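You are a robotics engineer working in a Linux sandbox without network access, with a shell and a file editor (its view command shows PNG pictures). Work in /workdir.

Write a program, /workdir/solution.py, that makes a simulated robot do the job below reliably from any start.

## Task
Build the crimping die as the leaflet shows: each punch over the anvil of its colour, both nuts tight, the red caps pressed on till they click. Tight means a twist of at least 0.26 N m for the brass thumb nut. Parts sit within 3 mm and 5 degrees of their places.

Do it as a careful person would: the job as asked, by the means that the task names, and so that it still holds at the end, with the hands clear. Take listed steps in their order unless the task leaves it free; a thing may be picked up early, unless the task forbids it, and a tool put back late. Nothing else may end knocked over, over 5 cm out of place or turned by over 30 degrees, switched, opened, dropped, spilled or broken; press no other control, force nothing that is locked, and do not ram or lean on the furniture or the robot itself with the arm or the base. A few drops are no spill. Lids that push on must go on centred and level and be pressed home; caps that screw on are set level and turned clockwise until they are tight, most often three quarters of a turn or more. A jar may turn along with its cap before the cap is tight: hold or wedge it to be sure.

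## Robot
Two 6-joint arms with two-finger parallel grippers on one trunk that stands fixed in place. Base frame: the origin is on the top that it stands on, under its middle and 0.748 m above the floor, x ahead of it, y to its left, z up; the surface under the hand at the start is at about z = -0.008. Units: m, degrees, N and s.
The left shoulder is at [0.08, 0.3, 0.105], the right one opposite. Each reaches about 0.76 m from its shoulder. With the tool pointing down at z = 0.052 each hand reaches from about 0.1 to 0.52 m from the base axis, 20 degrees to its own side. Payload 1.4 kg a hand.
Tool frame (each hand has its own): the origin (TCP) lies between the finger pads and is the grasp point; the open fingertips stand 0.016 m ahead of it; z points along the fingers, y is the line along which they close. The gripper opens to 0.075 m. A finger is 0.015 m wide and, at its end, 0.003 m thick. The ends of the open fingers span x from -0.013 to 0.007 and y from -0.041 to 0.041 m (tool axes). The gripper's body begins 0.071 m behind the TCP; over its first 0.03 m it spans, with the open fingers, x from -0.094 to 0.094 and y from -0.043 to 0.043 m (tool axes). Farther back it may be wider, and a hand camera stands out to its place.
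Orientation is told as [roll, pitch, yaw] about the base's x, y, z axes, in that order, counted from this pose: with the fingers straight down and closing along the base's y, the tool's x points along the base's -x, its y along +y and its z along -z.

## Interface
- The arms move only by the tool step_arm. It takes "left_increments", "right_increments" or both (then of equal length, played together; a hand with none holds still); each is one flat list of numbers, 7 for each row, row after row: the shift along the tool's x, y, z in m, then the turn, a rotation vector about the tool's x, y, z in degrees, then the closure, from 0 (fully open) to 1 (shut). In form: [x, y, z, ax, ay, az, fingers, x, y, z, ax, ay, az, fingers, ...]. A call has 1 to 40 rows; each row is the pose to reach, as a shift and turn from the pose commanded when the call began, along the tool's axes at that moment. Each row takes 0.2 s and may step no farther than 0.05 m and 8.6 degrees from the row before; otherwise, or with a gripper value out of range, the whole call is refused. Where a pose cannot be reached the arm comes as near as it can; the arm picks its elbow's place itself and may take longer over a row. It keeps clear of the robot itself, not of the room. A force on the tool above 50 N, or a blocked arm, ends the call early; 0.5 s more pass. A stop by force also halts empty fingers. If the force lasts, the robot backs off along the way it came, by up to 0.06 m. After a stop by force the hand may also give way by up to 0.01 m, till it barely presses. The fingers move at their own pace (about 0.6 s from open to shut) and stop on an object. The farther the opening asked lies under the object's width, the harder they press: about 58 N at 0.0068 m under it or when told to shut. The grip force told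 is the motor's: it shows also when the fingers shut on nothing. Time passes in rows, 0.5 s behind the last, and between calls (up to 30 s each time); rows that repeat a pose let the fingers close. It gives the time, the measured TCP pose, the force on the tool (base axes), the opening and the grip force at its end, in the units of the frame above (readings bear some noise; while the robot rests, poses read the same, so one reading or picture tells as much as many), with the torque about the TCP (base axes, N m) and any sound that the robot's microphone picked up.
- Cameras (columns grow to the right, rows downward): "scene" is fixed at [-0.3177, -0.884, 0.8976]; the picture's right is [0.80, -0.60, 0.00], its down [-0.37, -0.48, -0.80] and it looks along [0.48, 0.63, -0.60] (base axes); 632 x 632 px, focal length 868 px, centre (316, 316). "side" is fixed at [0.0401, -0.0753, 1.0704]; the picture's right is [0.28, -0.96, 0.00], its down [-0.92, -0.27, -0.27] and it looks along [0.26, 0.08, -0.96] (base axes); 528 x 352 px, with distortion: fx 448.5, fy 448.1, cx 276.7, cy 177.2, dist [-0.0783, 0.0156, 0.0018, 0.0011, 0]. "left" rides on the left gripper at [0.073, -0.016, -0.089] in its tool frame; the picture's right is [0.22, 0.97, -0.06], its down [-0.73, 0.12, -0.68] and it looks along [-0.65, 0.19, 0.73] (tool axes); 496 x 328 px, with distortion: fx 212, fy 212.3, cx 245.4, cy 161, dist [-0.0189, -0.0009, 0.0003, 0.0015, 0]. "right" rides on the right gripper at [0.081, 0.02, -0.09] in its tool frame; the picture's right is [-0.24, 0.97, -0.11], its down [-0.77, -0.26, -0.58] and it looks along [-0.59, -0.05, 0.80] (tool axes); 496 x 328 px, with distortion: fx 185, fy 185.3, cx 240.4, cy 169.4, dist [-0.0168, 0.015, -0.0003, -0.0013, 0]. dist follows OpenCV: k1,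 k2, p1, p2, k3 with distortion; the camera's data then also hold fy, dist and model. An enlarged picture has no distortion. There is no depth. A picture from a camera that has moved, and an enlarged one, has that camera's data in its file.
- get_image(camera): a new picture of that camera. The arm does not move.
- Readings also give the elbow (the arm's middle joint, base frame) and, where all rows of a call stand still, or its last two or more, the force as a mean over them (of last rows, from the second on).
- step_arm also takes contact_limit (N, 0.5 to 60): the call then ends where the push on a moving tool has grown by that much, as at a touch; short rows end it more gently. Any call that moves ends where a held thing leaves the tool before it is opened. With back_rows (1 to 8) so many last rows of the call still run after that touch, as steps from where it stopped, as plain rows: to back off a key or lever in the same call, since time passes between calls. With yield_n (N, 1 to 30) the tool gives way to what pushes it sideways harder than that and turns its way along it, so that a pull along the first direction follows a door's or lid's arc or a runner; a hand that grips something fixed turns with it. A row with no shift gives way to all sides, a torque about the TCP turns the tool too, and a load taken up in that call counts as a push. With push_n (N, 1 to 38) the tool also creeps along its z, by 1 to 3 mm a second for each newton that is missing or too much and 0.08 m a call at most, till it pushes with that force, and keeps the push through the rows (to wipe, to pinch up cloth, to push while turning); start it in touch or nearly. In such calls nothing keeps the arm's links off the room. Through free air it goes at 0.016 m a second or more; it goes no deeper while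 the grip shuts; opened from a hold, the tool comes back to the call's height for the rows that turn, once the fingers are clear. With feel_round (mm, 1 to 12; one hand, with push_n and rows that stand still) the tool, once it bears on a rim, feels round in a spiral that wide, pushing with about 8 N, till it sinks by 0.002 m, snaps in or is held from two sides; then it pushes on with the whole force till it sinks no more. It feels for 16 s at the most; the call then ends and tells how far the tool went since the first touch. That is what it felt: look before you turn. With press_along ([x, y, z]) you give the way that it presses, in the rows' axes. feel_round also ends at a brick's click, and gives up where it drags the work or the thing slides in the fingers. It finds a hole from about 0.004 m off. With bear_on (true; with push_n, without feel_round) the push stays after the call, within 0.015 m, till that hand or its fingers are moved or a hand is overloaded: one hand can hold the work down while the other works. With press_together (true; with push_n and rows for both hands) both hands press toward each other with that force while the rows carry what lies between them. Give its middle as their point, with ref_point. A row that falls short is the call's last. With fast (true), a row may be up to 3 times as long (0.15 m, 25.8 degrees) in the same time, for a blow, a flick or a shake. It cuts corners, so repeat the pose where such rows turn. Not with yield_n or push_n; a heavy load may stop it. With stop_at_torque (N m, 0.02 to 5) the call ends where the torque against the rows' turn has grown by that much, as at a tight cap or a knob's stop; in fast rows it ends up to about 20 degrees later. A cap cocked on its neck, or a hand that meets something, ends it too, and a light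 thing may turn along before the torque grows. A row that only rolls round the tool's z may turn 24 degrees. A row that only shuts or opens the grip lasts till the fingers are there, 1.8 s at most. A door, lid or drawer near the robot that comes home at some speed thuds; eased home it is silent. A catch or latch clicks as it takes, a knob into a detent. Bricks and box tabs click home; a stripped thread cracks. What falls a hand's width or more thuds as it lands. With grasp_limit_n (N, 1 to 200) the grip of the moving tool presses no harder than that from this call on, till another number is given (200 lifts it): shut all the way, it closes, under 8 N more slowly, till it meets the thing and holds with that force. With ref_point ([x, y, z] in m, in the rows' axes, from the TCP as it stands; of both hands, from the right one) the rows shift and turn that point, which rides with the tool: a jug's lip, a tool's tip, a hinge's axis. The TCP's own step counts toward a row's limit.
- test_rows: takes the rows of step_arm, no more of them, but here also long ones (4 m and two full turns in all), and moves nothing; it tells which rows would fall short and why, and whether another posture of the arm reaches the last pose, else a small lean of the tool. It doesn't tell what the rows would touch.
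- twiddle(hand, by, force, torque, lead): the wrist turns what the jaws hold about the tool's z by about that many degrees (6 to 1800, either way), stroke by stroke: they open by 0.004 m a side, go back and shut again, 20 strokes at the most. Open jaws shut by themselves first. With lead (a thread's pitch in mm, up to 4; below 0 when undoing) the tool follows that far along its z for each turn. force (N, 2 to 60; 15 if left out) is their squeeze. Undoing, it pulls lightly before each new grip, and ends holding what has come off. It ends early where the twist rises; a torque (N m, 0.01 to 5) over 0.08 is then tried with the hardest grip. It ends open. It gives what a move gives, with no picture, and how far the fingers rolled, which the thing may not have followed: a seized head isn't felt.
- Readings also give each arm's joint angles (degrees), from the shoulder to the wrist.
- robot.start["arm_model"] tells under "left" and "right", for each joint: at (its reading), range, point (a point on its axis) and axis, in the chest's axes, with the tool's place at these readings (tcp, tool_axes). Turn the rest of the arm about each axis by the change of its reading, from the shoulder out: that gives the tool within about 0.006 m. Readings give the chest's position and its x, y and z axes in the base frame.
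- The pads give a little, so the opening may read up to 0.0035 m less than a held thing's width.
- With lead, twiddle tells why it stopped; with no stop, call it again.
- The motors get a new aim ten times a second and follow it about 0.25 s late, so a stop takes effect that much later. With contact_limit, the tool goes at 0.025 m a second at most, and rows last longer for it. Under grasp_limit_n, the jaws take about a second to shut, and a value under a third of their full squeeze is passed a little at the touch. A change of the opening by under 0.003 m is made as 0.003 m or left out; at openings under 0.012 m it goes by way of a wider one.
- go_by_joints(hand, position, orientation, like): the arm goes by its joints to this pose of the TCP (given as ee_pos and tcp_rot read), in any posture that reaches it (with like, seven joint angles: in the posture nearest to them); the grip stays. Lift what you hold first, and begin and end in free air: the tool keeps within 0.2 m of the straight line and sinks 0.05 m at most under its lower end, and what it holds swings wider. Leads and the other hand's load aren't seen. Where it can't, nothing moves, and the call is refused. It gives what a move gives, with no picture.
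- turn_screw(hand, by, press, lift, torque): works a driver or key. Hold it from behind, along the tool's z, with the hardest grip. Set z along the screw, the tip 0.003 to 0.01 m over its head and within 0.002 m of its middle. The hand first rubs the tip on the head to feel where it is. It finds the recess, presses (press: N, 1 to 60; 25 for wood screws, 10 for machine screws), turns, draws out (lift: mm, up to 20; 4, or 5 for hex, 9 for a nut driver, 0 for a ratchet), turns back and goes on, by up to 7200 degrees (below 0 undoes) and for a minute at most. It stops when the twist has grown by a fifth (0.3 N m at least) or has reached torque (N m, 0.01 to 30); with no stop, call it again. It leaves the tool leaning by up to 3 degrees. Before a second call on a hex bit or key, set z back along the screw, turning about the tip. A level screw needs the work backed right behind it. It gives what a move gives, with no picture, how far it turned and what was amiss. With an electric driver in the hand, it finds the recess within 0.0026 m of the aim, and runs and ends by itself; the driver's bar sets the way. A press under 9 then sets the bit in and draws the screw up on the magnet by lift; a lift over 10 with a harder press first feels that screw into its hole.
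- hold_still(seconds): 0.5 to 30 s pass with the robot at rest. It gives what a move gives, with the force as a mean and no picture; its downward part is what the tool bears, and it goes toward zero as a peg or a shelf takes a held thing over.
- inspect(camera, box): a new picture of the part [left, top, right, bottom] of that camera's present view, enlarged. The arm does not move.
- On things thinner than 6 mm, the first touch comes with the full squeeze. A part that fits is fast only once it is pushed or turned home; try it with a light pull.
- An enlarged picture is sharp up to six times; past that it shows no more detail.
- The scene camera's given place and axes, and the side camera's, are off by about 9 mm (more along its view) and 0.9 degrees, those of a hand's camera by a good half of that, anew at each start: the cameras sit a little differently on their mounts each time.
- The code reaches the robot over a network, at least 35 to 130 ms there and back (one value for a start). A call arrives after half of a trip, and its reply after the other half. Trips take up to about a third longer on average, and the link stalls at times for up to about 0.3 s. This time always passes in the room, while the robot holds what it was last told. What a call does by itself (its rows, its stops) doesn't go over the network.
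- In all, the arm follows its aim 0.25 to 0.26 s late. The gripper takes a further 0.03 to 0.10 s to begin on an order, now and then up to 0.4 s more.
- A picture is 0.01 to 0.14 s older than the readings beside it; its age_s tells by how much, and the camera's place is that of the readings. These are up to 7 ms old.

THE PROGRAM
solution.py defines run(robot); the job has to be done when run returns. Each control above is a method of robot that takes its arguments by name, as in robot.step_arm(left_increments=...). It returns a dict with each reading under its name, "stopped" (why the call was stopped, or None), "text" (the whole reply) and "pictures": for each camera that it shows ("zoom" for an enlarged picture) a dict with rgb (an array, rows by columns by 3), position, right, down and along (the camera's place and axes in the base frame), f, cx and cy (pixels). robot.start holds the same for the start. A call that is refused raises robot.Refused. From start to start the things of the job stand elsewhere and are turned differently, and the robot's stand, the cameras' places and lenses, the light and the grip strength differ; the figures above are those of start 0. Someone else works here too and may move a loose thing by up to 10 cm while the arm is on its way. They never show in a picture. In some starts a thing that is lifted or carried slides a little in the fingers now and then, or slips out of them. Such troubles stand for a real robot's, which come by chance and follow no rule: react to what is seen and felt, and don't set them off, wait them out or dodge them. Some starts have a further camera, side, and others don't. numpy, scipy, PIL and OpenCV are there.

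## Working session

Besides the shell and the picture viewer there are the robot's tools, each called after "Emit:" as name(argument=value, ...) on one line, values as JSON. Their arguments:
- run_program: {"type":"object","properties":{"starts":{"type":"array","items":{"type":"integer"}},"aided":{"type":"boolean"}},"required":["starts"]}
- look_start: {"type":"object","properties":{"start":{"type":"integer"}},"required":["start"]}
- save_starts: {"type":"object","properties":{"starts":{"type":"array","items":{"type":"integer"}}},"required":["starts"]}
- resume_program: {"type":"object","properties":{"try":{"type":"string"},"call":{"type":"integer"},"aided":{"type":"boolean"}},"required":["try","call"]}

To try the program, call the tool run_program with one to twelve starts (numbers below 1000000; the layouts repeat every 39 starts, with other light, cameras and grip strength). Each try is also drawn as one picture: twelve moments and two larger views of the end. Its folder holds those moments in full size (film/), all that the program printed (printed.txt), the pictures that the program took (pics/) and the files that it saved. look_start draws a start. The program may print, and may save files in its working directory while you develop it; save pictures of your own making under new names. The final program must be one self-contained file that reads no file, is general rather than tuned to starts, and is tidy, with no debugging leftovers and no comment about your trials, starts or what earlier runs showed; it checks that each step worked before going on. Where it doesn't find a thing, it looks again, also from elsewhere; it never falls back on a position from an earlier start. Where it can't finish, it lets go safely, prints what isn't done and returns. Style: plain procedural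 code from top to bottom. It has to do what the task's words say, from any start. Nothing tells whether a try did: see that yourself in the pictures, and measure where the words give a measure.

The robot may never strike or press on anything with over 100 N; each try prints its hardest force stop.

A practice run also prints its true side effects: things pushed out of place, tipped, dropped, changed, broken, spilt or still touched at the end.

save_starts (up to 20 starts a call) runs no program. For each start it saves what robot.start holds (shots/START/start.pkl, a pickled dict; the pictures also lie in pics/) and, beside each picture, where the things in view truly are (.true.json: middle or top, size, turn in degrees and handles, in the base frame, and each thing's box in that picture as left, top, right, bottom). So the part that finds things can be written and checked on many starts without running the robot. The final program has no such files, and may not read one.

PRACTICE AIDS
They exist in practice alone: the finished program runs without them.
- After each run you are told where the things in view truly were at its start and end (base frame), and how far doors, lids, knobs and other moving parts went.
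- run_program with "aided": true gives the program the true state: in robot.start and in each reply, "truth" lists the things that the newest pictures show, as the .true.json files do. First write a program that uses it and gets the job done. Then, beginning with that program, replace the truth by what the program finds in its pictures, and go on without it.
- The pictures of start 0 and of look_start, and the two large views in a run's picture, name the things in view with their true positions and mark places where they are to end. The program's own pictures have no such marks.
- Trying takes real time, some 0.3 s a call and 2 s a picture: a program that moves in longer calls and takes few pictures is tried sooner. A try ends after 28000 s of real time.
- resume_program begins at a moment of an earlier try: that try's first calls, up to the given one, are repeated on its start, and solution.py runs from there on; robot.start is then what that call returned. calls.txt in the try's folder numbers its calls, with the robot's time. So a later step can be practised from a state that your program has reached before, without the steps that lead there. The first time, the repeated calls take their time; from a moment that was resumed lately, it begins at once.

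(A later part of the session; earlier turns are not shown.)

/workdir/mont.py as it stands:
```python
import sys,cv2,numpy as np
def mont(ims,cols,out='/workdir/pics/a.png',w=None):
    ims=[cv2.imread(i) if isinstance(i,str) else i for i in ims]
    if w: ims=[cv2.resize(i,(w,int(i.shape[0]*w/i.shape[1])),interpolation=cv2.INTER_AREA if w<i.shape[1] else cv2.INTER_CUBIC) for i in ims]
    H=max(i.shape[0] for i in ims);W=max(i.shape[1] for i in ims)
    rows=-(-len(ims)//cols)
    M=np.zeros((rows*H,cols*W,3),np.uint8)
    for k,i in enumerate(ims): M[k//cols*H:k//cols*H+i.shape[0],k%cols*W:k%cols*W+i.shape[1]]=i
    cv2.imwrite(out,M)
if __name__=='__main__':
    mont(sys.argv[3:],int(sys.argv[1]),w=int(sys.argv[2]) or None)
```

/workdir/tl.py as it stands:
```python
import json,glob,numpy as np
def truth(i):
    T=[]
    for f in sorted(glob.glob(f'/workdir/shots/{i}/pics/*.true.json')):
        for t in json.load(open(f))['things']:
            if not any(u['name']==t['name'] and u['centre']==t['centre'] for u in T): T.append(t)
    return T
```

View /workdir/pics/a.png

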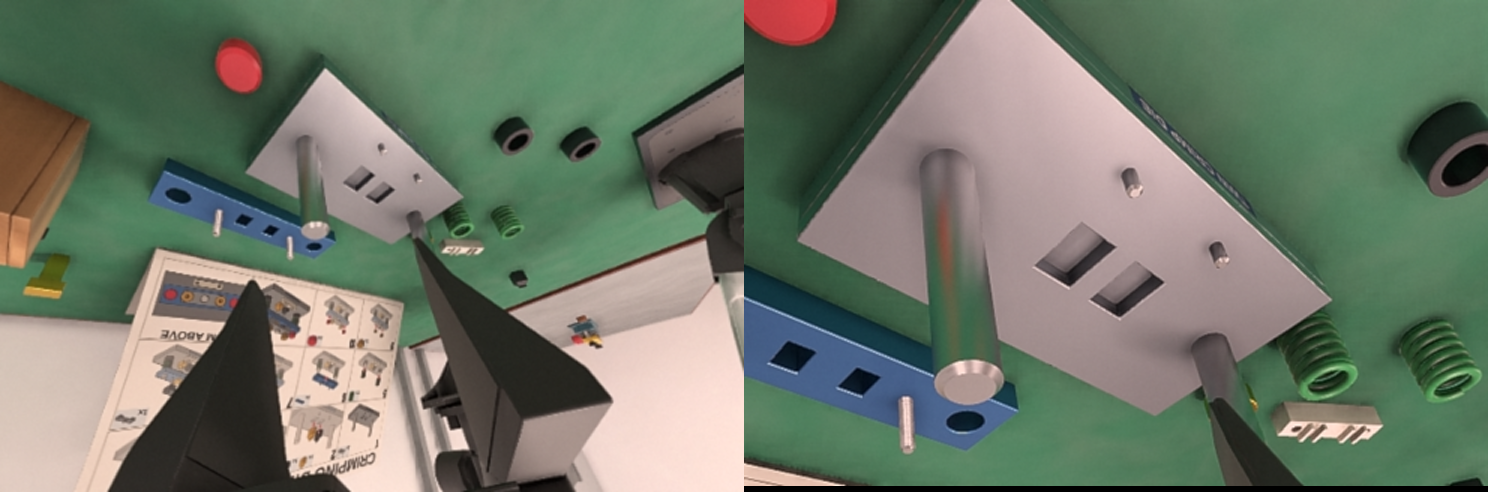

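```bash
mkdir -p /workdir/dev && cd /workdir/dev && cat > kin.py <<'E'
import numpy as np
from scipy.spatial.transform import Rotation
SIDE={'left':1,'right':-1}
UPPER,FORE,WRIST,TOOL=0.264,0.25224,0.074,np.array([0.044,0,0.1663])
CRANK=np.radians(103.76)
LOW=np.radians([-148,-88,2,-88,-88,-118]);HIGH=np.radians([148,118,175,88,88,118])
def turn(axis,a):
    a=np.asarray(a,float);R=np.zeros(a.shape+(3,3));i,j=(axis+1)%3,(axis+2)%3
    R[...,axis,axis]=1;R[...,i,i]=R[...,j,j]=np.cos(a);R[...,j,i]=np.sin(a);R[...,i,j]=-np.sin(a)
    return R
def pose(R=np.eye(3),p=(0,0,0)):
    R,p=np.asarray(R,float),np.asarray(p,float)
    T=np.zeros(np.broadcast_shapes(R.shape[:-2],p.shape[:-1])+(4,4));T[...,:3,:3]=R;T[...,:3,3]=p;T[...,3,3]=1
    return T
inv=np.linalg.inv
DOWN=np.diag([-1.,1,-1])
def base(h): return np.array([0.06,0.3*SIDE[h],0.1051])
def fk(h,q,full=False):
    q=np.asarray(q);a=np.moveaxis(q,-1,0)
    R1=turn(2,a[0]);S=base(h)+R1[...,0]*0.02
    E=S+(R1@turn(1,a[1]))[...,2]*UPPER
    P=E+(R1@turn(1,a[1]+a[2]-CRANK))[...,0]*FORE
    R4=R1@turn(1,a[1]+a[2]+a[3]-np.pi)
    W=P-R4[...,2]*WRIST
    R=R4@turn(0,a[4])@turn(2,a[5])@DOWN
    T=pose(R,W+R@TOOL)
    if full: return T,S,E,P,W,R1,R4
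    return T
def ik(h,T):
    R=T[...,:3,:3];W=T[...,:3,3]-R@TOOL-base(h)
    a1=np.arctan2(W[...,1],W[...,0]);M=turn(2,-a1)@R@DOWN
    a5=-np.arcsin(np.clip(M[...,1,2],-1,1));pitch=np.arctan2(M[...,0,2],M[...,2,2]);a6=np.arctan2(M[...,1,0],M[...,1,1])
    r=np.hypot(W[...,0],W[...,1])-0.02+WRIST*np.sin(pitch);z=W[...,2]+WRIST*np.cos(pitch);d=np.hypot(r,z)
    c=(UPPER**2+d*d-FORE**2)/(2*UPPER*d)
    a2=np.arctan2(r,z)-np.arccos(np.clip(c,-1,1))
    a3=np.arctan2(UPPER*np.cos(a2)-z,r-UPPER*np.sin(a2))+CRANK-a2
    a3=np.where(c>0.99,-1,a3)
    return np.stack([a1,a2,a3,pitch+np.pi-a2-a3,a5,a6],-1)
def margin(q): return np.degrees(np.minimum(q-LOW,HIGH-q).min(-1))
def read_pose(r,h): return pose(Rotation.from_euler('xyz',r[h+'_tcp_rot'],degrees=True).as_matrix()@DOWN,r[h+'_ee_pos'])
def rpy(T): return Rotation.from_matrix(T[:3,:3]@DOWN).as_euler('xyz',degrees=True)
def cam_pose(p): return pose(Rotation.from_matrix(np.array([p['right'],p['down'],p['along']]).T).as_matrix(),p['position'])
def vec(T): return np.concatenate([T[...,:3,3],Rotation.from_matrix(T[...,:3,:3]).as_rotvec()],-1)
def unvec(v): v=np.asarray(v,float); return pose(Rotation.from_rotvec(v[...,3:]).as_matrix(),v[...,:3])
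def pv(T): return (vec(T)*[1e3,1e3,1e3,57.296,57.296,57.296]).round(2)
E
python3 - <<'E'
from kin import *
import pickle
np.set_printoptions(suppress=True,linewidth=150)
for i in range(3):
    s=pickle.load(open(f'../shots/{i}/start.pkl','rb'))
    for h in SIDE:
        m=s['arm_model'][h]
        T=pose(np.array(m['tool_axes']).T,np.array(m['tcp'])+[0,0,.1051])
        print(np.degrees(ik(h,T)).round(2),m['at'],s['chest position'],pv(inv(T)@fk(h,ik(h,T))),pv(inv(T)@read_pose(s,h)))
T=read_pose({'r_tcp_rot':[0.1,-24.7,49.6],'r_ee_pos':[0.2505, -0.0793, 0.1496]},'r');print(np.degrees(ik('right',T)))
for lean in (0,10,20,30,45):
    out=[]
    for z in (0.01,0.04,0.08,0.115,0.135,0.16,0.2):
        r=np.arange(0.05,0.9,0.005)
        T=pose(turn(1,-np.radians(lean))@DOWN,np.stack([r+.06,r*0-.3,r*0+z],-1))
        ok=r[margin(ik('right',T))>1]
        out.append((z,round(ok.min(),3).item(),round(ok.max(),3).item()) if len(ok) else None)
    print(lean,out)
E
```

```text
[-0.43 25.76 76.27 79.68 -0.43  0.22] [0.43, 25.76, 0.01, 76.28, 79.67, 89.57, 0.23] [0.0, -0.0001, 0.1051] [-0.    0.    0.01 -0.   -0.    0.  ] [ 0.1  -0.    0.   -0.02 -0.01  0.  ]
[ 0.43 26.44 73.71 81.59  0.2  -0.37] [0.44, 26.44, 0.0, 73.73, 81.57, 89.8, 0.37] [0.0, -0.0001, 0.1051] [ 0.   -0.    0.01  0.   -0.    0.  ] [ 0.1  -0.1   0.1  -0.01 -0.04 -0.04]
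[-0.38 25.75 75.84 80.38 -0.2   0.35] [0.39, 25.75, 0.01, 75.83, 80.38, 89.8, 0.36] [0.0001, 0.0002, 0.105] [ 0.  0.  0.  0. -0. -0.] [ 0.    0.    0.    0.01  0.03 -0.03]
[ 0.41 26.49 73.3  82.05  0.21 -0.35] [0.41, 26.48, 0.0, 73.33, 82.02, 89.79, 0.35] [0.0001, 0.0002, 0.105] [-0.  0. -0.  0. -0.  0.] [-0.21 -0.    0.19 -0.   -0.03 -0.04]
[-0.47 25.87 75.73 80.47 -0.33  0.21] [0.47, 25.86, 0.01, 75.74, 80.46, 89.67, 0.2] [-0.0002, -0.0002, 0.105] [ 0.    0.    0.01 -0.   -0.   -0.  ] [-0.1  -0.1   0.1  -0.03  0.03  0.04]
[ 0.4  26.39 73.41 82.01  0.13 -0.49] [0.39, 26.39, 0.0, 73.42, 82.0, 89.87, 0.48] [-0.0002, -0.0002, 0.105] [-0.  0. -0.  0.  0. -0.] [-0.1   0.1   0.1   0.02 -0.01  0.01]
[ 49.09199596  -8.78291258 107.92750088  56.15707219   0.31227262   0.46153162]
0 [(0.01, 0.05, 0.465), (0.04, 0.05, 0.45), (0.08, 0.05, 0.425), (0.115, 0.06, 0.39), (0.135, 0.085, 0.36), (0.16, 0.135, 0.31), None]
10 [(0.01, 0.05, 0.505), (0.04, 0.05, 0.495), (0.08, 0.05, 0.475), (0.115, 0.05, 0.46), (0.135, 0.07, 0.44), (0.16, 0.095, 0.41), (0.2, 0.17, 0.335)]
20 [(0.01, 0.05, 0.55), (0.04, 0.05, 0.54), (0.08, 0.05, 0.52), (0.115, 0.05, 0.505), (0.135, 0.055, 0.49), (0.16, 0.075, 0.475), (0.2, 0.115, 0.44)]
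30 [(0.01, 0.06, 0.59), (0.04, 0.05, 0.585), (0.08, 0.05, 0.565), (0.115, 0.05, 0.55), (0.135, 0.05, 0.54), (0.16, 0.06, 0.525), (0.2, 0.085, 0.495)]
45 [(0.01, 0.13, 0.655), (0.04, 0.12, 0.65), (0.08, 0.09, 0.635), (0.115, 0.09, 0.62), (0.135, 0.09, 0.61), (0.16, 0.09, 0.6), (0.2, 0.09, 0.575)]
```

Emit:
save_starts(starts=[12,13,14,15,16,17,18,19,20,21,22,23,24,25,26])

```text
shots/12: start.pkl, pics/000_scene.true.json, pics/000_right.true.json, pics/000_left.true.json, pics/000_side.true.json
shots/13: start.pkl, pics/000_scene.true.json, pics/000_right.true.json, pics/000_left.true.json, pics/000_side.true.json
shots/14: start.pkl, pics/000_scene.true.json, pics/000_right.true.json, pics/000_left.true.json, pics/000_side.true.json
shots/15: start.pkl, pics/000_scene.true.json, pics/000_right.true.json, pics/000_left.true.json, pics/000_side.true.json
shots/16: start.pkl, pics/000_scene.true.json, pics/000_right.true.json, pics/000_left.true.json, pics/000_side.true.json
shots/17: start.pkl, pics/000_scene.true.json, pics/000_right.true.json, pics/000_left.true.json, pics/000_side.true.json
shots/18: start.pkl, pics/000_scene.true.json, pics/000_right.true.json, pics/000_left.true.json, pics/000_side.true.json
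shots/19: start.pkl, pics/000_scene.true.json, pics/000_right.true.json, pics/000_left.true.json, pics/000_side.true.json
shots/20: start.pkl, pics/000_scene.true.json, pics/000_right.true.json, pics/000_left.true.json, pics/000_side.true.json
shots/21: start.pkl, pics/000_scene.true.json, pics/000_right.true.json, pics/000_left.true.json, pics/000_side.true.json
shots/22: start.pkl, pics/000_scene.true.json, pics/000_right.true.json, pics/000_left.true.json, pics/000_side.true.json
shots/23: start.pkl, pics/000_scene.true.json, pics/000_right.true.json, pics/000_left.true.json, pics/000_side.true.json
shots/24: start.pkl, pics/000_scene.true.json, pics/000_right.true.json, pics/000_left.true.json, pics/000_side.true.json
shots/25: start.pkl, pics/000_scene.true.json, pics/000_right.true.json, pics/000_left.true.json, pics/000_side.true.json
shots/26: start.pkl, pics/000_scene.true.json, pics/000_right.true.json, pics/000_left.true.json, pics/000_side.true.json
```

```bash
cd /workdir; python3 - <<'E'
from tl import *
import pickle
for i in range(27):
    T=truth(i)
    s=[t for t in T if t['name']=='die shoe'][0]
    L=[(t['centre'],t['yaw']) for t in T if t['name']=='leaflet']
    T=[t for t in T if t['name']!='leaflet']
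    R=lambda t:[round(float(np.hypot(t['centre'][0]-.06,t['centre'][1]-y)),2) for y in (.3,-.3)]
    rr=[min(R(t)) for t in T]
    C=np.array([t['centre'][:2] for t in T]);D=np.linalg.norm(C[:,None]-C,axis=2)+np.eye(len(C))
    print(i,len(T),s['centre'][:2],s['yaw'],R(s),s['size'][0],s['foot_top_z'][0],[ (t['name'],t['tilt']) for t in T if t['tilt']],'r',min(rr),max(rr),'x',C[:,0].min(),C[:,0].max(),'y',C[:,1].min(),C[:,1].max(),'gap',D.min().round(3),L)
E
```

```text
0 16 [0.282, -0.013] -95.0 [0.38, 0.36] 0.184 -0.008 [] r 0.18 0.48 x 0.141 0.535 y -0.415 0.403 gap 0.051 []
1 16 [0.149, 0.11] 175.0 [0.21, 0.42] 0.171 -0.007 [] r 0.16 0.5 x 0.041 0.468 y -0.295 0.463 gap 0.036 []
2 16 [0.3, 0.069] -89.0 [0.33, 0.44] 0.171 -0.002 [] r 0.1 0.47 x 0.114 0.507 y -0.245 0.45 gap 0.046 []
3 16 [0.224, -0.073] -148.0 [0.41, 0.28] 0.167 -0.002 [] r 0.1 0.46 x 0.151 0.524 y -0.396 0.423 gap 0.047 []
4 16 [0.223, 0.025] -76.0 [0.32, 0.36] 0.185 -0.01 [] r 0.15 0.43 x 0.047 0.386 y -0.337 0.413 gap 0.061 []
5 15 [0.238, 0.134] 157.0 [0.24, 0.47] 0.183 -0.005 [] r 0.09 0.46 x 0.081 0.453 y -0.251 0.588 gap 0.057 [([0.605, 0.18, 0.124], -84.0)]
6 16 [0.326, 0.163] -90.0 [0.3, 0.53] 0.175 -0.01 [] r 0.13 0.46 x 0.124 0.423 y -0.23 0.609 gap 0.062 []
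7 15 [0.307, 0.175] 82.0 [0.28, 0.54] 0.171 -0.007 [] r 0.14 0.46 x 0.11 0.485 y -0.168 0.617 gap 0.065 [([0.588, 0.072, 0.117], -84.0)]
8 16 [0.334, -0.002] 2.0 [0.41, 0.4] 0.18 -0.009 [] r 0.14 0.45 x 0.181 0.463 y -0.186 0.441 gap 0.049 []
9 16 [0.375, -0.257] -91.0 [0.64, 0.32] 0.181 -0.002 [] r 0.13 0.45 x 0.156 0.475 y -0.436 0.158 gap 0.046 []
10 16 [0.345, 0.003] -63.0 [0.41, 0.42] 0.184 -0.01 [] r 0.12 0.44 x 0.124 0.5 y -0.37 0.377 gap 0.05 []
11 16 [0.395, -0.051] 178.0 [0.49, 0.42] 0.17 -0.007 [] r 0.14 0.48 x 0.147 0.523 y -0.422 0.232 gap 0.05 []
12 16 [0.233, 0.003] -134.0 [0.34, 0.35] 0.174 -0.006 [] r 0.14 0.48 x 0.067 0.448 y -0.467 0.335 gap 0.042 []
13 16 [0.265, -0.101] -92.0 [0.45, 0.29] 0.174 -0.008 [] r 0.12 0.49 x 0.058 0.547 y -0.431 0.266 gap 0.046 []
14 16 [0.293, 0.07] 93.0 [0.33, 0.44] 0.178 -0.008 [] r 0.19 0.48 x 0.089 0.533 y -0.317 0.501 gap 0.055 []
15 16 [0.226, 0.035] 88.0 [0.31, 0.37] 0.179 -0.001 [] r 0.13 0.45 x 0.174 0.492 y -0.365 0.395 gap 0.055 []
16 16 [0.206, -0.04] 96.0 [0.37, 0.3] 0.181 -0.004 [] r 0.1 0.39 x -0.038 0.354 y -0.411 0.29 gap 0.059 []
17 16 [0.004, -0.468] 9.0 [0.77, 0.18] 0.177 -0.007 [] r 0.17 0.47 x 0.004 0.509 y -0.607 0.123 gap 0.052 []
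18 16 [0.246, 0.056] -64.0 [0.31, 0.4] 0.172 -0.008 [] r 0.13 0.53 x 0.072 0.578 y -0.439 0.433 gap 0.051 []
19 16 [0.202, -0.097] -97.0 [0.42, 0.25] 0.174 -0.007 [] r 0.14 0.5 x 0.034 0.559 y -0.368 0.38 gap 0.055 []
20 16 [0.345, -0.051] -85.0 [0.45, 0.38] 0.172 -0.006 [] r 0.15 0.51 x 0.109 0.565 y -0.36 0.279 gap 0.078 []
21 16 [0.289, -0.04] -96.0 [0.41, 0.35] 0.171 -0.006 [] r 0.11 0.44 x 0.097 0.47 y -0.448 0.26 gap 0.069 []
22 16 [0.165, -0.08] -172.0 [0.39, 0.24] 0.167 -0.008 [] r 0.13 0.39 x 0.026 0.45 y -0.471 0.233 gap 0.04 []
23 16 [0.328, -0.111] 103.0 [0.49, 0.33] 0.171 -0.001 [] r 0.12 0.48 x 0.063 0.522 y -0.563 0.183 gap 0.054 []
24 16 [0.205, -0.024] -23.0 [0.35, 0.31] 0.173 0.0 [] r 0.19 0.52 x 0.2 0.492 y -0.267 0.548 gap 0.053 []
25 16 [0.322, -0.1] -90.0 [0.48, 0.33] 0.183 -0.006 [] r 0.17 0.47 x 0.115 0.438 y -0.479 0.335 gap 0.06 []
26 16 [0.15, 0.153] -133.0 [0.17, 0.46] 0.169 -0.004 [] r 0.13 0.46 x 0.135 0.497 y -0.233 0.52 gap 0.056 []
```

```bash
cd /workdir/dev && cat > mot.py <<'E'
from kin import *
import cv2
class S: pass
S.cmd={};S.grip={'left':0,'right':0};S.last=None;S.robot=None
def begin(robot):
    S.robot=robot;S.last=robot.start
    for h in SIDE:
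        T=read_pose(S.last,h);T[2,3]+=0.002
        S.last=robot.go_by_joints(hand=h,position=T[:3,3].tolist(),orientation=rpy(T).tolist());S.cmd[h]=T
def rows(h,Ts,grip=None,**kw):
    Ts=list(Ts)
    if grip is not None: S.grip[h]=grip
    while Ts:
        v=vec(inv(S.cmd[h])@np.array(Ts[:40]));v[:,3:]=np.degrees(v[:,3:])
        big=np.nonzero(np.linalg.norm(v[:,3:],axis=1)>150)[0]
        n=big[0] if len(big) else len(v)
        S.last=S.robot.step_arm(**{h+'_increments':np.c_[v[:n],np.full(n,S.grip[h])].ravel().tolist()},**kw)
        S.cmd[h]=Ts[n-1];Ts=Ts[n:]
        if S.last['stopped']: print('STOP',S.last['stopped']);break
    return S.last
def jpath(h,q0,q1,sp=0.045,an=8):
    n=1
    while True:
        Ts=fk(h,np.linspace(q0,q1,n+1));d=vec(inv(Ts[:-1])@Ts[1:])
        if np.linalg.norm(d[:,:3],axis=1).max()<sp and np.degrees(np.linalg.norm(d[:,3:],axis=1).max())<an: return Ts[1:]
        n+=1
def jmove(h,q,**kw): return rows(h,jpath(h,ik(h,S.cmd[h]),q),**kw)
def lpath(A,B,sp=0.02,an=6):
    d=vec(inv(A)@B);n=int(max(np.linalg.norm(d[:3])/sp,np.degrees(np.linalg.norm(d[3:]))/an))+1
    return A@unvec(np.linspace(0,1,n+1)[1:,None]*d)
def lmove(h,T,sp=0.02,**kw): return rows(h,lpath(S.cmd[h],T,sp),**kw)
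def zoom_on(h,K,C,p,rad,minz=1.0):
    c=(inv(C)@np.r_[p,1])[:3]
    if c[2]<0.03: return None
    u,v=c[:2]/c[2]*K['f']+[K['cx'],K['cy']];r=max(rad/c[2]*K['f'],28)
    if not(30<u<466 and 20<v<300): return None
    b=[max(0,u-1.5*r),max(0,v-r),min(496,u+1.5*r),min(328,v+r)]
    return S.robot.inspect(camera=h,box=[int(x) for x in b])['pictures']['zoom']
E
cat > ../solution.py <<'E'
import sys; sys.path.insert(0,'/workdir/dev')
from mot import *
import pickle
def run(robot):
    begin(robot);rng=np.random.default_rng(1);D=[]
    tr=robot.start['truth']; tr=tr['things'] if isinstance(tr,dict) else tr
    shoe=np.array([t for t in tr if t['name']=='die shoe'][0]['centre'])
    home=lambda a:np.radians([a,-25,110,60,0,0])
    for h in SIDE:
        q=ik(h,S.cmd[h]);jmove(h,np.radians([0,0,95,80,0,0]));jmove(h,home(0));jmove(h,home(40*SIDE[h]))
    for h in SIDE:
        K=robot.start['pictures'][h];X=inv(read_pose(robot.start,h))@cam_pose(K)
        jmove(h,home(-20*SIDE[h]));n=0
        def safe(qs):
            T,_,E,P,W,_,_=fk(h,qs,True);pts=np.stack([T[:,:3,3],(T@X)[:,:3,3],W,P],1)
            return (pts[...,2]>0.14).all() and (pts[...,0]<0.43).all() and (np.hypot(pts[...,0]+.03,pts[...,1])>0.17).all() and (np.hypot(pts[...,0]-.06,pts[...,1]-.3*SIDE[h])>0.12).all() and (pts[...,1]*SIDE[h]>-0.12).all()
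        while n<36:
            q=rng.uniform(LOW+.05,HIGH-.05,(2000,6));q[:,4]*=.6;q[:,0]=rng.uniform(-1.6,.5,2000)*SIDE[h]
            C=fk(h,q)@X;c=(inv(C)@np.r_[shoe,1])[:,:3]
            ok=(c[:,2]>.14)&(c[:,2]<.38)&(abs(c[:,0]/c[:,2])<.6)&(c[:,1]/c[:,2]<-.05)&(c[:,1]/c[:,2]>-.5)&(C[:,2,3]<.38)
            for qq in q[ok]:
                if safe(np.linspace(ik(h,S.cmd[h]),qq,30)):
                    r=jmove(h,qq,grip=float(n%9==8));r=rows(h,[S.cmd[h]]);T=read_pose(r,h)
                    D.append(dict(h=h,r={k:v for k,v in r.items() if k!='truth'},cmd=S.cmd[h],full=robot.get_image(camera=h)['pictures'][h],zoom=zoom_on(h,K,T@X,shoe,0.115)));n+=1
                    break
        jmove(h,home(-20*SIDE[h]));jmove(h,home(40*SIDE[h]))
    pickle.dump(dict(start=robot.start,D=D),open('data.pkl','wb'))
E
```

```text
(no output)
```

Emit:
run_program(starts=[0,3,15], aided=true)

```text
start 0: the program ran to its end; ended at 272 s after 304 calls; force stops 0; side effects: none; picture: runs/005_start0/film.png
truly, at the start (base frame, m): die shoe middle [0.282, -0.013, 0.043], turned -95.0 degrees; black anvil middle [0.314, 0.403, 0.008], turned -134.0 degrees; black punch middle [0.437, -0.226, 0.013], turned 137.0 degrees; gold anvil middle [0.374, 0.22, 0.008], turned -53.0 degrees; gold punch middle [0.535, -0.215, 0.013], turned -7.0 degrees; white terminal guide middle [0.308, 0.192, 0.001], turned -68.0 degrees; stop collar middle [0.141, 0.14, 0.001], turned 162.0 degrees; green die spring middle [0.238, 0.181, 0.009], turned 164.0 degrees; stop collar middle [0.177, 0.069, 0.001], turned -36.0 degrees; green die spring middle [0.27, 0.114, 0.009], turned 8.0 degrees; blue punch plate middle [0.383, -0.074, 0.013], turned 84.0 degrees; clamp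 bridge middle [0.371, -0.415, 0.006], turned -62.0 degrees; brass thumb nut middle [0.321, 0.114, 0.001], turned -58.0 degrees; red pillar cap middle [0.144, -0.069, -0.001], turned 71.0 degrees; brass thumb nut middle [0.242, -0.207, 0.001], turned -78.0 degrees; red pillar cap middle [0.259, -0.137, -0.001], turned 137.0 degrees
truly, at the end (base frame, m): die shoe middle [0.282, -0.013, 0.043], turned -95.0 degrees; black anvil middle [0.314, 0.403, 0.008], turned -134.0 degrees; black punch middle [0.437, -0.226, 0.013], turned 137.0 degrees; gold anvil middle [0.374, 0.22, 0.008], turned -53.0 degrees; gold punch middle [0.535, -0.215, 0.013], turned -7.0 degrees; white terminal guide middle [0.308, 0.192, 0.001], turned -68.0 degrees; stop collar middle [0.141, 0.14, 0.001], turned 162.0 degrees; green die spring middle [0.238, 0.181, 0.009], turned 164.0 degrees; stop collar middle [0.177, 0.069, 0.001], turned -36.0 degrees; green die spring middle [0.27, 0.114, 0.009], turned 8.0 degrees; blue punch plate middle [0.383, -0.074, 0.013], turned 84.0 degrees; clamp bridge middle [0.371, -0.415, 0.006], turned -62.0 degrees; brass thumb nut middle [0.321, 0.114, 0.001], turned -58.0 degrees; red pillar cap middle [0.144, -0.069, -0.001], turned 71.0 degrees; brass thumb nut middle [0.242, -0.207, 0.001], turned -78.0 degrees; red pillar cap middle [0.259, -0.137, -0.001], turned 137.0 degrees

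start 3: the program ran to its end; ended at 305 s after 311 calls; force stops 0; side effects: none; picture: runs/005_start3/film.png
truly, at the start (base frame, m): die shoe middle [0.224, -0.073, 0.045], turned -148.0 degrees; black anvil middle [0.317, 0.291, 0.013], turned 56.0 degrees; black punch middle [0.405, 0.014, 0.017], turned -73.0 degrees; gold anvil middle [0.353, 0.074, 0.013], turned 50.0 degrees; gold punch middle [0.273, -0.271, 0.017], turned -174.0 degrees; white terminal guide middle [0.258, 0.423, 0.006], turned -139.0 degrees; stop collar middle [0.302, 0.192, 0.006], turned 169.0 degrees; green die spring middle [0.308, 0.062, 0.014], turned -85.0 degrees; stop collar middle [0.371, 0.297, 0.006], turned 172.0 degrees; green die spring middle [0.475, 0.408, 0.014], turned -33.0 degrees; blue punch plate middle [0.463, 0.09, 0.018], turned 89.0 degrees; clamp bridge middle [0.432, -0.396, 0.011], turned 119.0 degrees; brass thumb nut middle [0.24, 0.076, 0.006], turned -109.0 degrees; red pillar cap middle [0.524, -0.288, 0.005], turned -72.0 degrees; brass thumb nut middle [0.168, 0.113, 0.006], turned -14.0 degrees; red pillar cap middle [0.151, -0.248, 0.005], turned 141.0 degrees
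truly, at the end (base frame, m): die shoe middle [0.224, -0.073, 0.045], turned -148.0 degrees; black anvil middle [0.317, 0.291, 0.013], turned 56.0 degrees; black punch middle [0.405, 0.014, 0.017], turned -73.0 degrees; gold anvil middle [0.353, 0.074, 0.013], turned 50.0 degrees; gold punch middle [0.273, -0.271, 0.017], turned -174.0 degrees; white terminal guide middle [0.258, 0.423, 0.006], turned -139.0 degrees; stop collar middle [0.302, 0.192, 0.006], turned 169.0 degrees; green die spring middle [0.308, 0.062, 0.014], turned -85.0 degrees; stop collar middle [0.371, 0.297, 0.006], turned 172.0 degrees; green die spring middle [0.475, 0.408, 0.014], turned -33.0 degrees; blue punch plate middle [0.463, 0.09, 0.018], turned 89.0 degrees; clamp bridge middle [0.432, -0.396, 0.011], turned 119.0 degrees; brass thumb nut middle [0.24, 0.076, 0.006], turned -109.0 degrees; red pillar cap middle [0.524, -0.288, 0.005], turned -72.0 degrees; brass thumb nut middle [0.168, 0.113, 0.006], turned -14.0 degrees; red pillar cap middle [0.151, -0.248, 0.005], turned 141.0 degrees

start 15: the program ran to its end; ended at 288 s after 313 calls; force stops 0; side effects: none; picture: runs/005_start15/film.png
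truly, at the start (base frame, m): die shoe middle [0.226, 0.035, 0.049], turned 88.0 degrees; black anvil middle [0.368, 0.165, 0.015], turned 177.0 degrees; black punch middle [0.359, -0.365, 0.019], turned 171.0 degrees; gold anvil middle [0.407, 0.282, 0.015], turned -101.0 degrees; gold punch middle [0.456, 0.114, 0.019], turned 74.0 degrees; white terminal guide middle [0.214, 0.395, 0.008], turned 110.0 degrees; stop collar middle [0.316, 0.146, 0.008], turned -103.0 degrees; green die spring middle [0.492, 0.319, 0.016], turned -81.0 degrees; stop collar middle [0.174, 0.239, 0.008], turned 32.0 degrees; green die spring middle [0.325, 0.088, 0.016], turned 90.0 degrees; blue punch plate middle [0.396, 0.008, 0.02], turned 174.0 degrees; clamp bridge middle [0.318, -0.134, 0.013], turned 39.0 degrees; brass thumb nut middle [0.277, -0.242, 0.008], turned -57.0 degrees; red pillar cap middle [0.225, -0.089, 0.006], turned -7.0 degrees; brass thumb nut middle [0.299, -0.304, 0.008], turned -171.0 degrees; red pillar cap middle [0.426, -0.118, 0.006], turned -2.0 degrees
truly, at the end (base frame, m): die shoe middle [0.226, 0.035, 0.049], turned 88.0 degrees; black anvil middle [0.368, 0.165, 0.015], turned 177.0 degrees; black punch middle [0.359, -0.365, 0.019], turned 171.0 degrees; gold anvil middle [0.407, 0.282, 0.015], turned -101.0 degrees; gold punch middle [0.456, 0.114, 0.019], turned 74.0 degrees; white terminal guide middle [0.214, 0.395, 0.008], turned 110.0 degrees; stop collar middle [0.316, 0.146, 0.008], turned -103.0 degrees; green die spring middle [0.492, 0.319, 0.016], turned -81.0 degrees; stop collar middle [0.174, 0.239, 0.008], turned 32.0 degrees; green die spring middle [0.325, 0.088, 0.016], turned 90.0 degrees; blue punch plate middle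 [0.396, 0.008, 0.02], turned 174.0 degrees; clamp bridge middle [0.318, -0.134, 0.013], turned 39.0 degrees; brass thumb nut middle [0.277, -0.242, 0.008], turned -57.0 degrees; red pillar cap middle [0.225, -0.089, 0.006], turned -7.0 degrees; brass thumb nut middle [0.299, -0.304, 0.008], turned -171.0 degrees; red pillar cap middle [0.426, -0.118, 0.006], turned -2.0 degrees
```

```bash
cd /workdir; ls runs runs/*15; df -h . | tail -1
```

```text
runs:
002_start0
003_start0
005_start0
005_start15
005_start3

runs/005_start15:
calls.txt
data.pkl
film
film.png
pics
printed.txt
solution.py
/dev/vda        252G  1.8G   80G   3% /
```

```bash
cd /workdir; python3 - <<'E'
import pickle,cv2
from mont import mont
d=pickle.load(open('runs/005_start15/data.pkl','rb'))
D=d['D']
mont([x['zoom']['rgb'][...,::-1] for x in D[2::6] if x['zoom']],4,w=440)
E
```

```text
(no output)
```

View /workdir/pics/a.png

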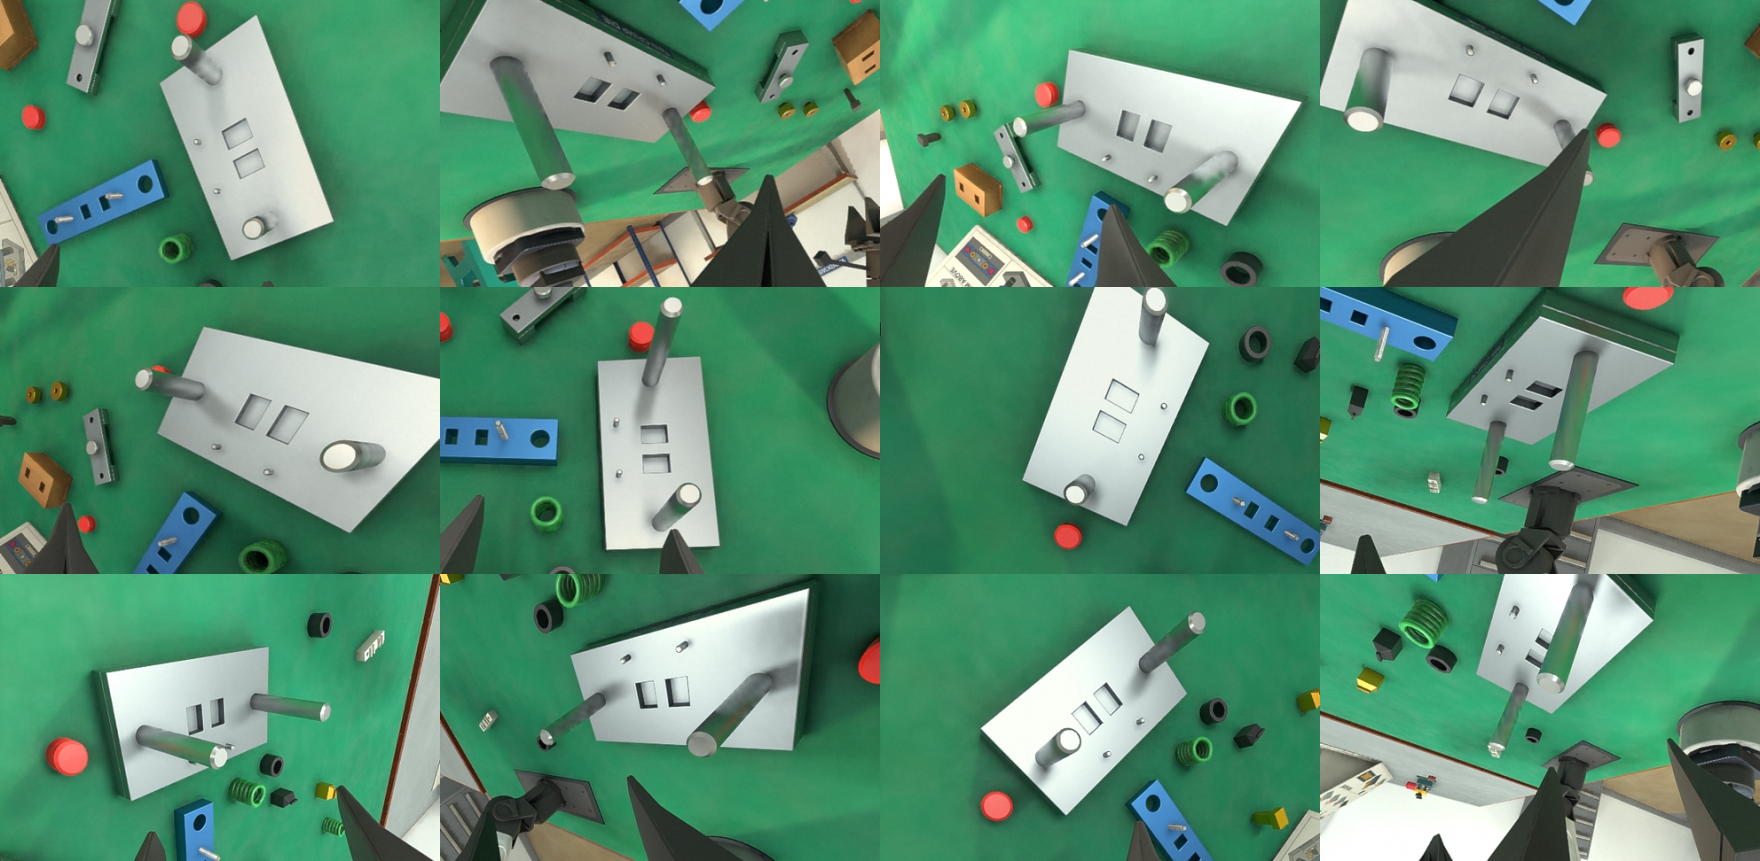

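```bash
cd /workdir/dev && cat > vis.py <<'E'
from kin import *
import cv2
def apply(T,p): return p@T[:3,:3].T+T[:3,3]
def unit(v): return v/(np.linalg.norm(v,axis=-1,keepdims=True)+1e-12)
def rect(hx,hy,z,x=0,y=0): return np.array([[x-hx,y-hy,z],[x+hx,y-hy,z],[x+hx,y+hy,z],[x-hx,y+hy,z]],float)
def ring(r,z,x=0,y=0,n=32):
    a=np.arange(n)*2*np.pi/n;r=r*(1+0.75*(1/np.cos(np.pi/n)-1))
    return np.stack([x+r*np.cos(a),y+r*np.sin(a),np.full(n,float(z))],1)
def box(hx,hy,z0,z1,x=0,y=0): return rect(hx,hy,z0,x,y),rect(hx,hy,z1,x,y)
def cone(r0,r1,z0,z1,x=0,y=0): return ring(r0,z0,x,y),ring(r1,z1,x,y)
def model(solids,rims=(),step=1.0,counts=None):
    E=[];hulls=[]
    for lo,hi in solids:
        nlo,nhi=np.roll(lo,-1,0),np.roll(hi,-1,0)
        side=unit(np.cross(nhi-lo,hi-nlo));up=unit(np.cross(hi,nhi).sum(0));dn=-unit(np.cross(lo,nlo).sum(0))
        N=np.vstack([side,up,dn]);hulls.append(np.c_[N,(np.vstack([lo,hi])@N.T).max(0)*1e-3])
        for i in range(len(lo)):
            E+=[(lo[i],nlo[i],side[i],dn,1),(hi[i],nhi[i],side[i],up,1),(lo[i],hi[i],side[i],side[i-1],len(lo)<12)]
    for r in rims:
        z=np.array([0,0,1.])
        E+=[(a,b,z,z,1) for a,b in zip(r,np.roll(r,-1,0))]
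    a,b,n1,n2,sharp=(np.array(c) for c in zip(*E));L=np.linalg.norm(b-a,axis=1)
    n=np.maximum(1,np.round(L/step)).astype(int) if counts is None else counts
    k=np.repeat(np.arange(len(n)),n);t=np.concatenate([(np.arange(m)+.5)/m for m in n])
    return dict(p=(a[k]+(b-a)[k]*t[:,None])*1e-3,d=((b-a)/n[:,None])[k]*1e-3,n1=n1[k],n2=n2[k],sharp=sharp[k]>0,hulls=hulls,counts=n,corners=[np.vstack(s)*1e-3 for s in solids])
def blocked(hulls,eye,p,grow):
    out=np.zeros(len(p),bool)
    for H in hulls:
        num=H[:,3]+grow-H[:,:3]@eye;den=(p-eye)@H[:,:3].T
        t=num/np.where(abs(den)<1e-12,1e-12,den)
        out|=np.maximum(np.where(den<-1e-12,t,0).max(1),0)<np.minimum(np.where(den>=-1e-12,t,1).min(1),1)
    return out
def visible(m,T,others=()):
    """T: part in camera (may hold scale); others: (model, T, grow)."""
    eye=inv(T)[:3,3];v=unit(eye-m['p']);a,b=(v*m['n1']).sum(1),(v*m['n2']).sum(1)
    idx=np.nonzero(np.where(m['sharp'],np.maximum(a,b)>0.03,a*b<0))[0]
    idx=idx[~blocked(m['hulls'],eye,m['p'][idx],-1e-4)]
    for o,To,g in others:
        idx=idx[~blocked(o['hulls'],inv(To)[:3,3],apply(inv(To)@T,m['p'][idx]),g)]
    return idx
def picture(p):
    rgb=p['rgb']
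    if 'dist' in p:
        K=np.array([[p['f'],0,p['cx']-.5],[0,p['fy'],p['cy']-.5],[0,0,1]]);K2=K.copy();K2[1,1]=p['f']
        rgb=cv2.remap(rgb,*cv2.initUndistortRectifyMap(K,np.array(p['dist']),None,K2,rgb.shape[1::-1],cv2.CV_32FC1),cv2.INTER_CUBIC,borderMode=cv2.BORDER_REPLICATE)
    return dict(rgb=rgb,f=p['f'],c=np.array([p['cx'],p['cy']])-.5,size=np.array(rgb.shape[1::-1]),log=np.log(cv2.GaussianBlur(rgb.astype(np.float32),(0,0),0.7)+40))
def project(pic,P): return P[...,:2]/np.maximum(P[...,2:],1e-3)*pic['f']+pic['c']
def outline(pic,m,T,idx):
    P=apply(T,m['p'][idx]);u=project(pic,P);t=project(pic,P+m['d'][idx]@T[:3,:3].T)-u
    return P,u,unit(t)[:,::-1]*[1,-1],np.linalg.norm(t,axis=1)
def inside(pic,u,b=2): return ((u>b)&(u<pic['size']-1-b)).all(-1)
def edge_maps(pic,level):
    if level not in pic:
        im=pic['log']
        for _ in range(level): im=cv2.pyrDown(im)
        gx,gy=cv2.Sobel(im,-1,1,0)/8,cv2.Sobel(im,-1,0,1)/8
        xx,xy,yy=(gx*gx).sum(2),(gx*gy).sum(2),(gy*gy).sum(2)
        g=[np.sqrt(np.abs(xx*c*c+2*xy*c*s+yy*s*s)) for c,s in zip(np.cos(np.arange(12)*np.pi/12).tolist(),np.sin(np.arange(12)*np.pi/12).tolist())]
        M=[np.maximum(g[i]-1.5*g[i-6]-0.004,0)/(g[i]+0.04) for i in range(12)]
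        pic[level]=np.pad(np.stack([cv2.GaussianBlur(x,(0,0),0.6) for x in M]),((0,0),(1,1),(1,1)))
    return pic[level]
def search(pic,m,Ts,reach,level,others=()):
    """Best of the poses Ts, each slid over the picture by up to reach px."""
    M=edge_maps(pic,level);k=2**level;r=int(np.ceil(reach/k));g=np.arange(-r,r+1);best=(-1,Ts[0])
    for T in Ts:
        idx=visible(m,T,others);idx=idx[::len(idx)//250+1]
        if len(idx)<8: continue
        P,u,n,w=outline(pic,m,T,idx);w=w*P[:,2]
        o=np.round(np.arctan2(n[:,1],n[:,0])*12/np.pi).astype(int)%12;ui=np.round(u/k).astype(int)+1
        x=np.clip(ui[:,0,None]+g,0,M.shape[2]-1);y=np.clip(ui[:,1,None]+g,0,M.shape[1]-1)
        sc=np.tensordot((w/w.sum()).astype(np.float32),M[o[:,None,None],y[:,:,None],x[:,None,:]],1)
        j,i=np.unravel_index(sc.argmax(),sc.shape)
        if sc[j,i]>best[0]:
            c=P.mean(0);a=unit(c);b=unit(np.r_[c[:2]/c[2]+np.array([g[i],g[j]])*k/pic['f'],1])
            best=(sc[j,i],unvec(np.r_[0,0,0,np.cross(a,b)])@T)
    return best
def edge_offsets(pic,u,n,reach):
    s=np.arange(-np.ceil(reach)-2,np.ceil(reach)+2.1,1.0);q=(u[:,None]+n[:,None]*s[:,None]).astype(np.float32)
    prof=cv2.remap(pic['log'],q[...,0],q[...,1],cv2.INTER_LINEAR,borderMode=cv2.BORDER_REPLICATE)
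    lin=np.exp(prof);g=np.linalg.norm(lin[:,2:]-lin[:,:-2],axis=2)/2;rel=np.linalg.norm(prof[:,3:-1]-prof[:,1:-3],axis=2)/2
    a,b,c=g[:,:-2],g[:,1:-1],g[:,2:];s=s[2:-2]
    val=np.where((b>=a)&(b>c),rel/(rel+0.08),0)*np.exp(-(s/reach)**2)
    j=val.argmax(1);i=np.arange(len(u))
    off=s[j]+np.clip(0.5*(a-c)[i,j]/np.minimum((a-2*b+c)[i,j],-1e-6),-.5,.5)
    r=np.where(val[i,j]>0,rel[i,j],0)
    return off,r*r/(r*r+0.03**2)*inside(pic,u+n*off[:,None],3)
def fit(pic,m,T,reach=8,others=(),sig=(.02,.02,.02,.2,.2,.2)):
    T0=T;prior=np.diag(1/np.square(sig));r=reach;it=0
    while it<3:
        if it==0: idx=visible(m,T,others)
        P,u,n,L=outline(pic,m,T,idx);off,w=edge_offsets(pic,u,n,r)
        G=np.c_[n,-(n*P[:,:2]).sum(1)/P[:,2]]*pic['f']/P[:,2:]@T[:3,:3]
        J=np.c_[G,np.cross(m['p'][idx],G)];x=np.zeros(6);x0=vec(inv(T0)@T);L=np.minimum(L/8,1)
        for _ in range(4):
            W=L*w/(1+((off-J@x)/(0.3*r))**2)**2
            A=(J.T*W)@J+prior;x=np.linalg.solve(A,(J.T*W)@off-prior@x0)
        T=T@unvec(x);it+=r<=2.5;r=max(2.5,r*.7)
    e=off-J@x;ins=inside(pic,u,3)
    return dict(T=T,q=(L*w*(abs(e)<1)).sum()/max((L*ins).sum(),1e-9),n=W.sum(),A=A,idx=idx,u=u+n*off[:,None],nrm=n,w=W,e=e,seen=ins.mean())
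def draw(pic,items,k=2):
    im=cv2.resize(pic['rgb'][...,::-1],None,fx=k,fy=k,interpolation=cv2.INTER_CUBIC)
    for m,T,*col in items:
        u=outline(pic,m,T,visible(m,T))[1]
        for p in u[inside(pic,u)]: cv2.circle(im,tuple(np.round(((p+.5)*k-.5)*16).astype(int)),12,col[0] if col else (255,0,255),-1,cv2.LINE_AA,4)
    return im
def scaled(s): return np.diag([s,s,s,1.])
E
cat > t1.py <<'E'
from vis import *
import pickle,sys;sys.path.insert(0,'..')
from mont import mont
d=pickle.load(open('../runs/005_start15/data.pkl','rb'));D=d['D']
m=model([box(90,48,0,18)],step=2)
W=pose(turn(2,np.radians(88)),[.226,.035,-.001])@scaled(.179/.18)
ims=[]
for x in [D[2],D[32],D[38]]:
    pic=picture(x['zoom']);C=cam_pose(x['zoom'])
    sc,T=search(pic,m,[inv(C)@W@pose(turn(2,a)) for a in np.radians([-6,-3,0,3,6])],70,2)
    F=fit(pic,m,T,16);print(sc,F['q'],pv(inv(C)@W@inv(F['T'])))
    X,Y=np.meshgrid(np.arange(-95,95,.25),np.arange(52,-52,-.25))
    u=project(pic,apply(F['T'],np.stack([X,Y,X*0+18],-1)*1e-3)).astype(np.float32)
    im=cv2.remap(pic['rgb'][...,::-1],u[...,0],u[...,1],cv2.INTER_CUBIC)
    im[8::40,::2]=(0,0,255);im[::2,20::40]=(0,0,255)
    ims+=[im]
mont(ims,2)
E
python3 t1.py
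```

```text
0.54037863 0.42358645823244023 [230.69 -71.66  30.03  -9.06 -40.69  -6.34]
0.6355122 0.6624710595700296 [29.14  9.23 -6.09  2.32 -6.49  1.01]
0.60370106 0.9479842346410646 [ 4.55  5.45 -5.58 -1.05 -2.38 -1.27]
```

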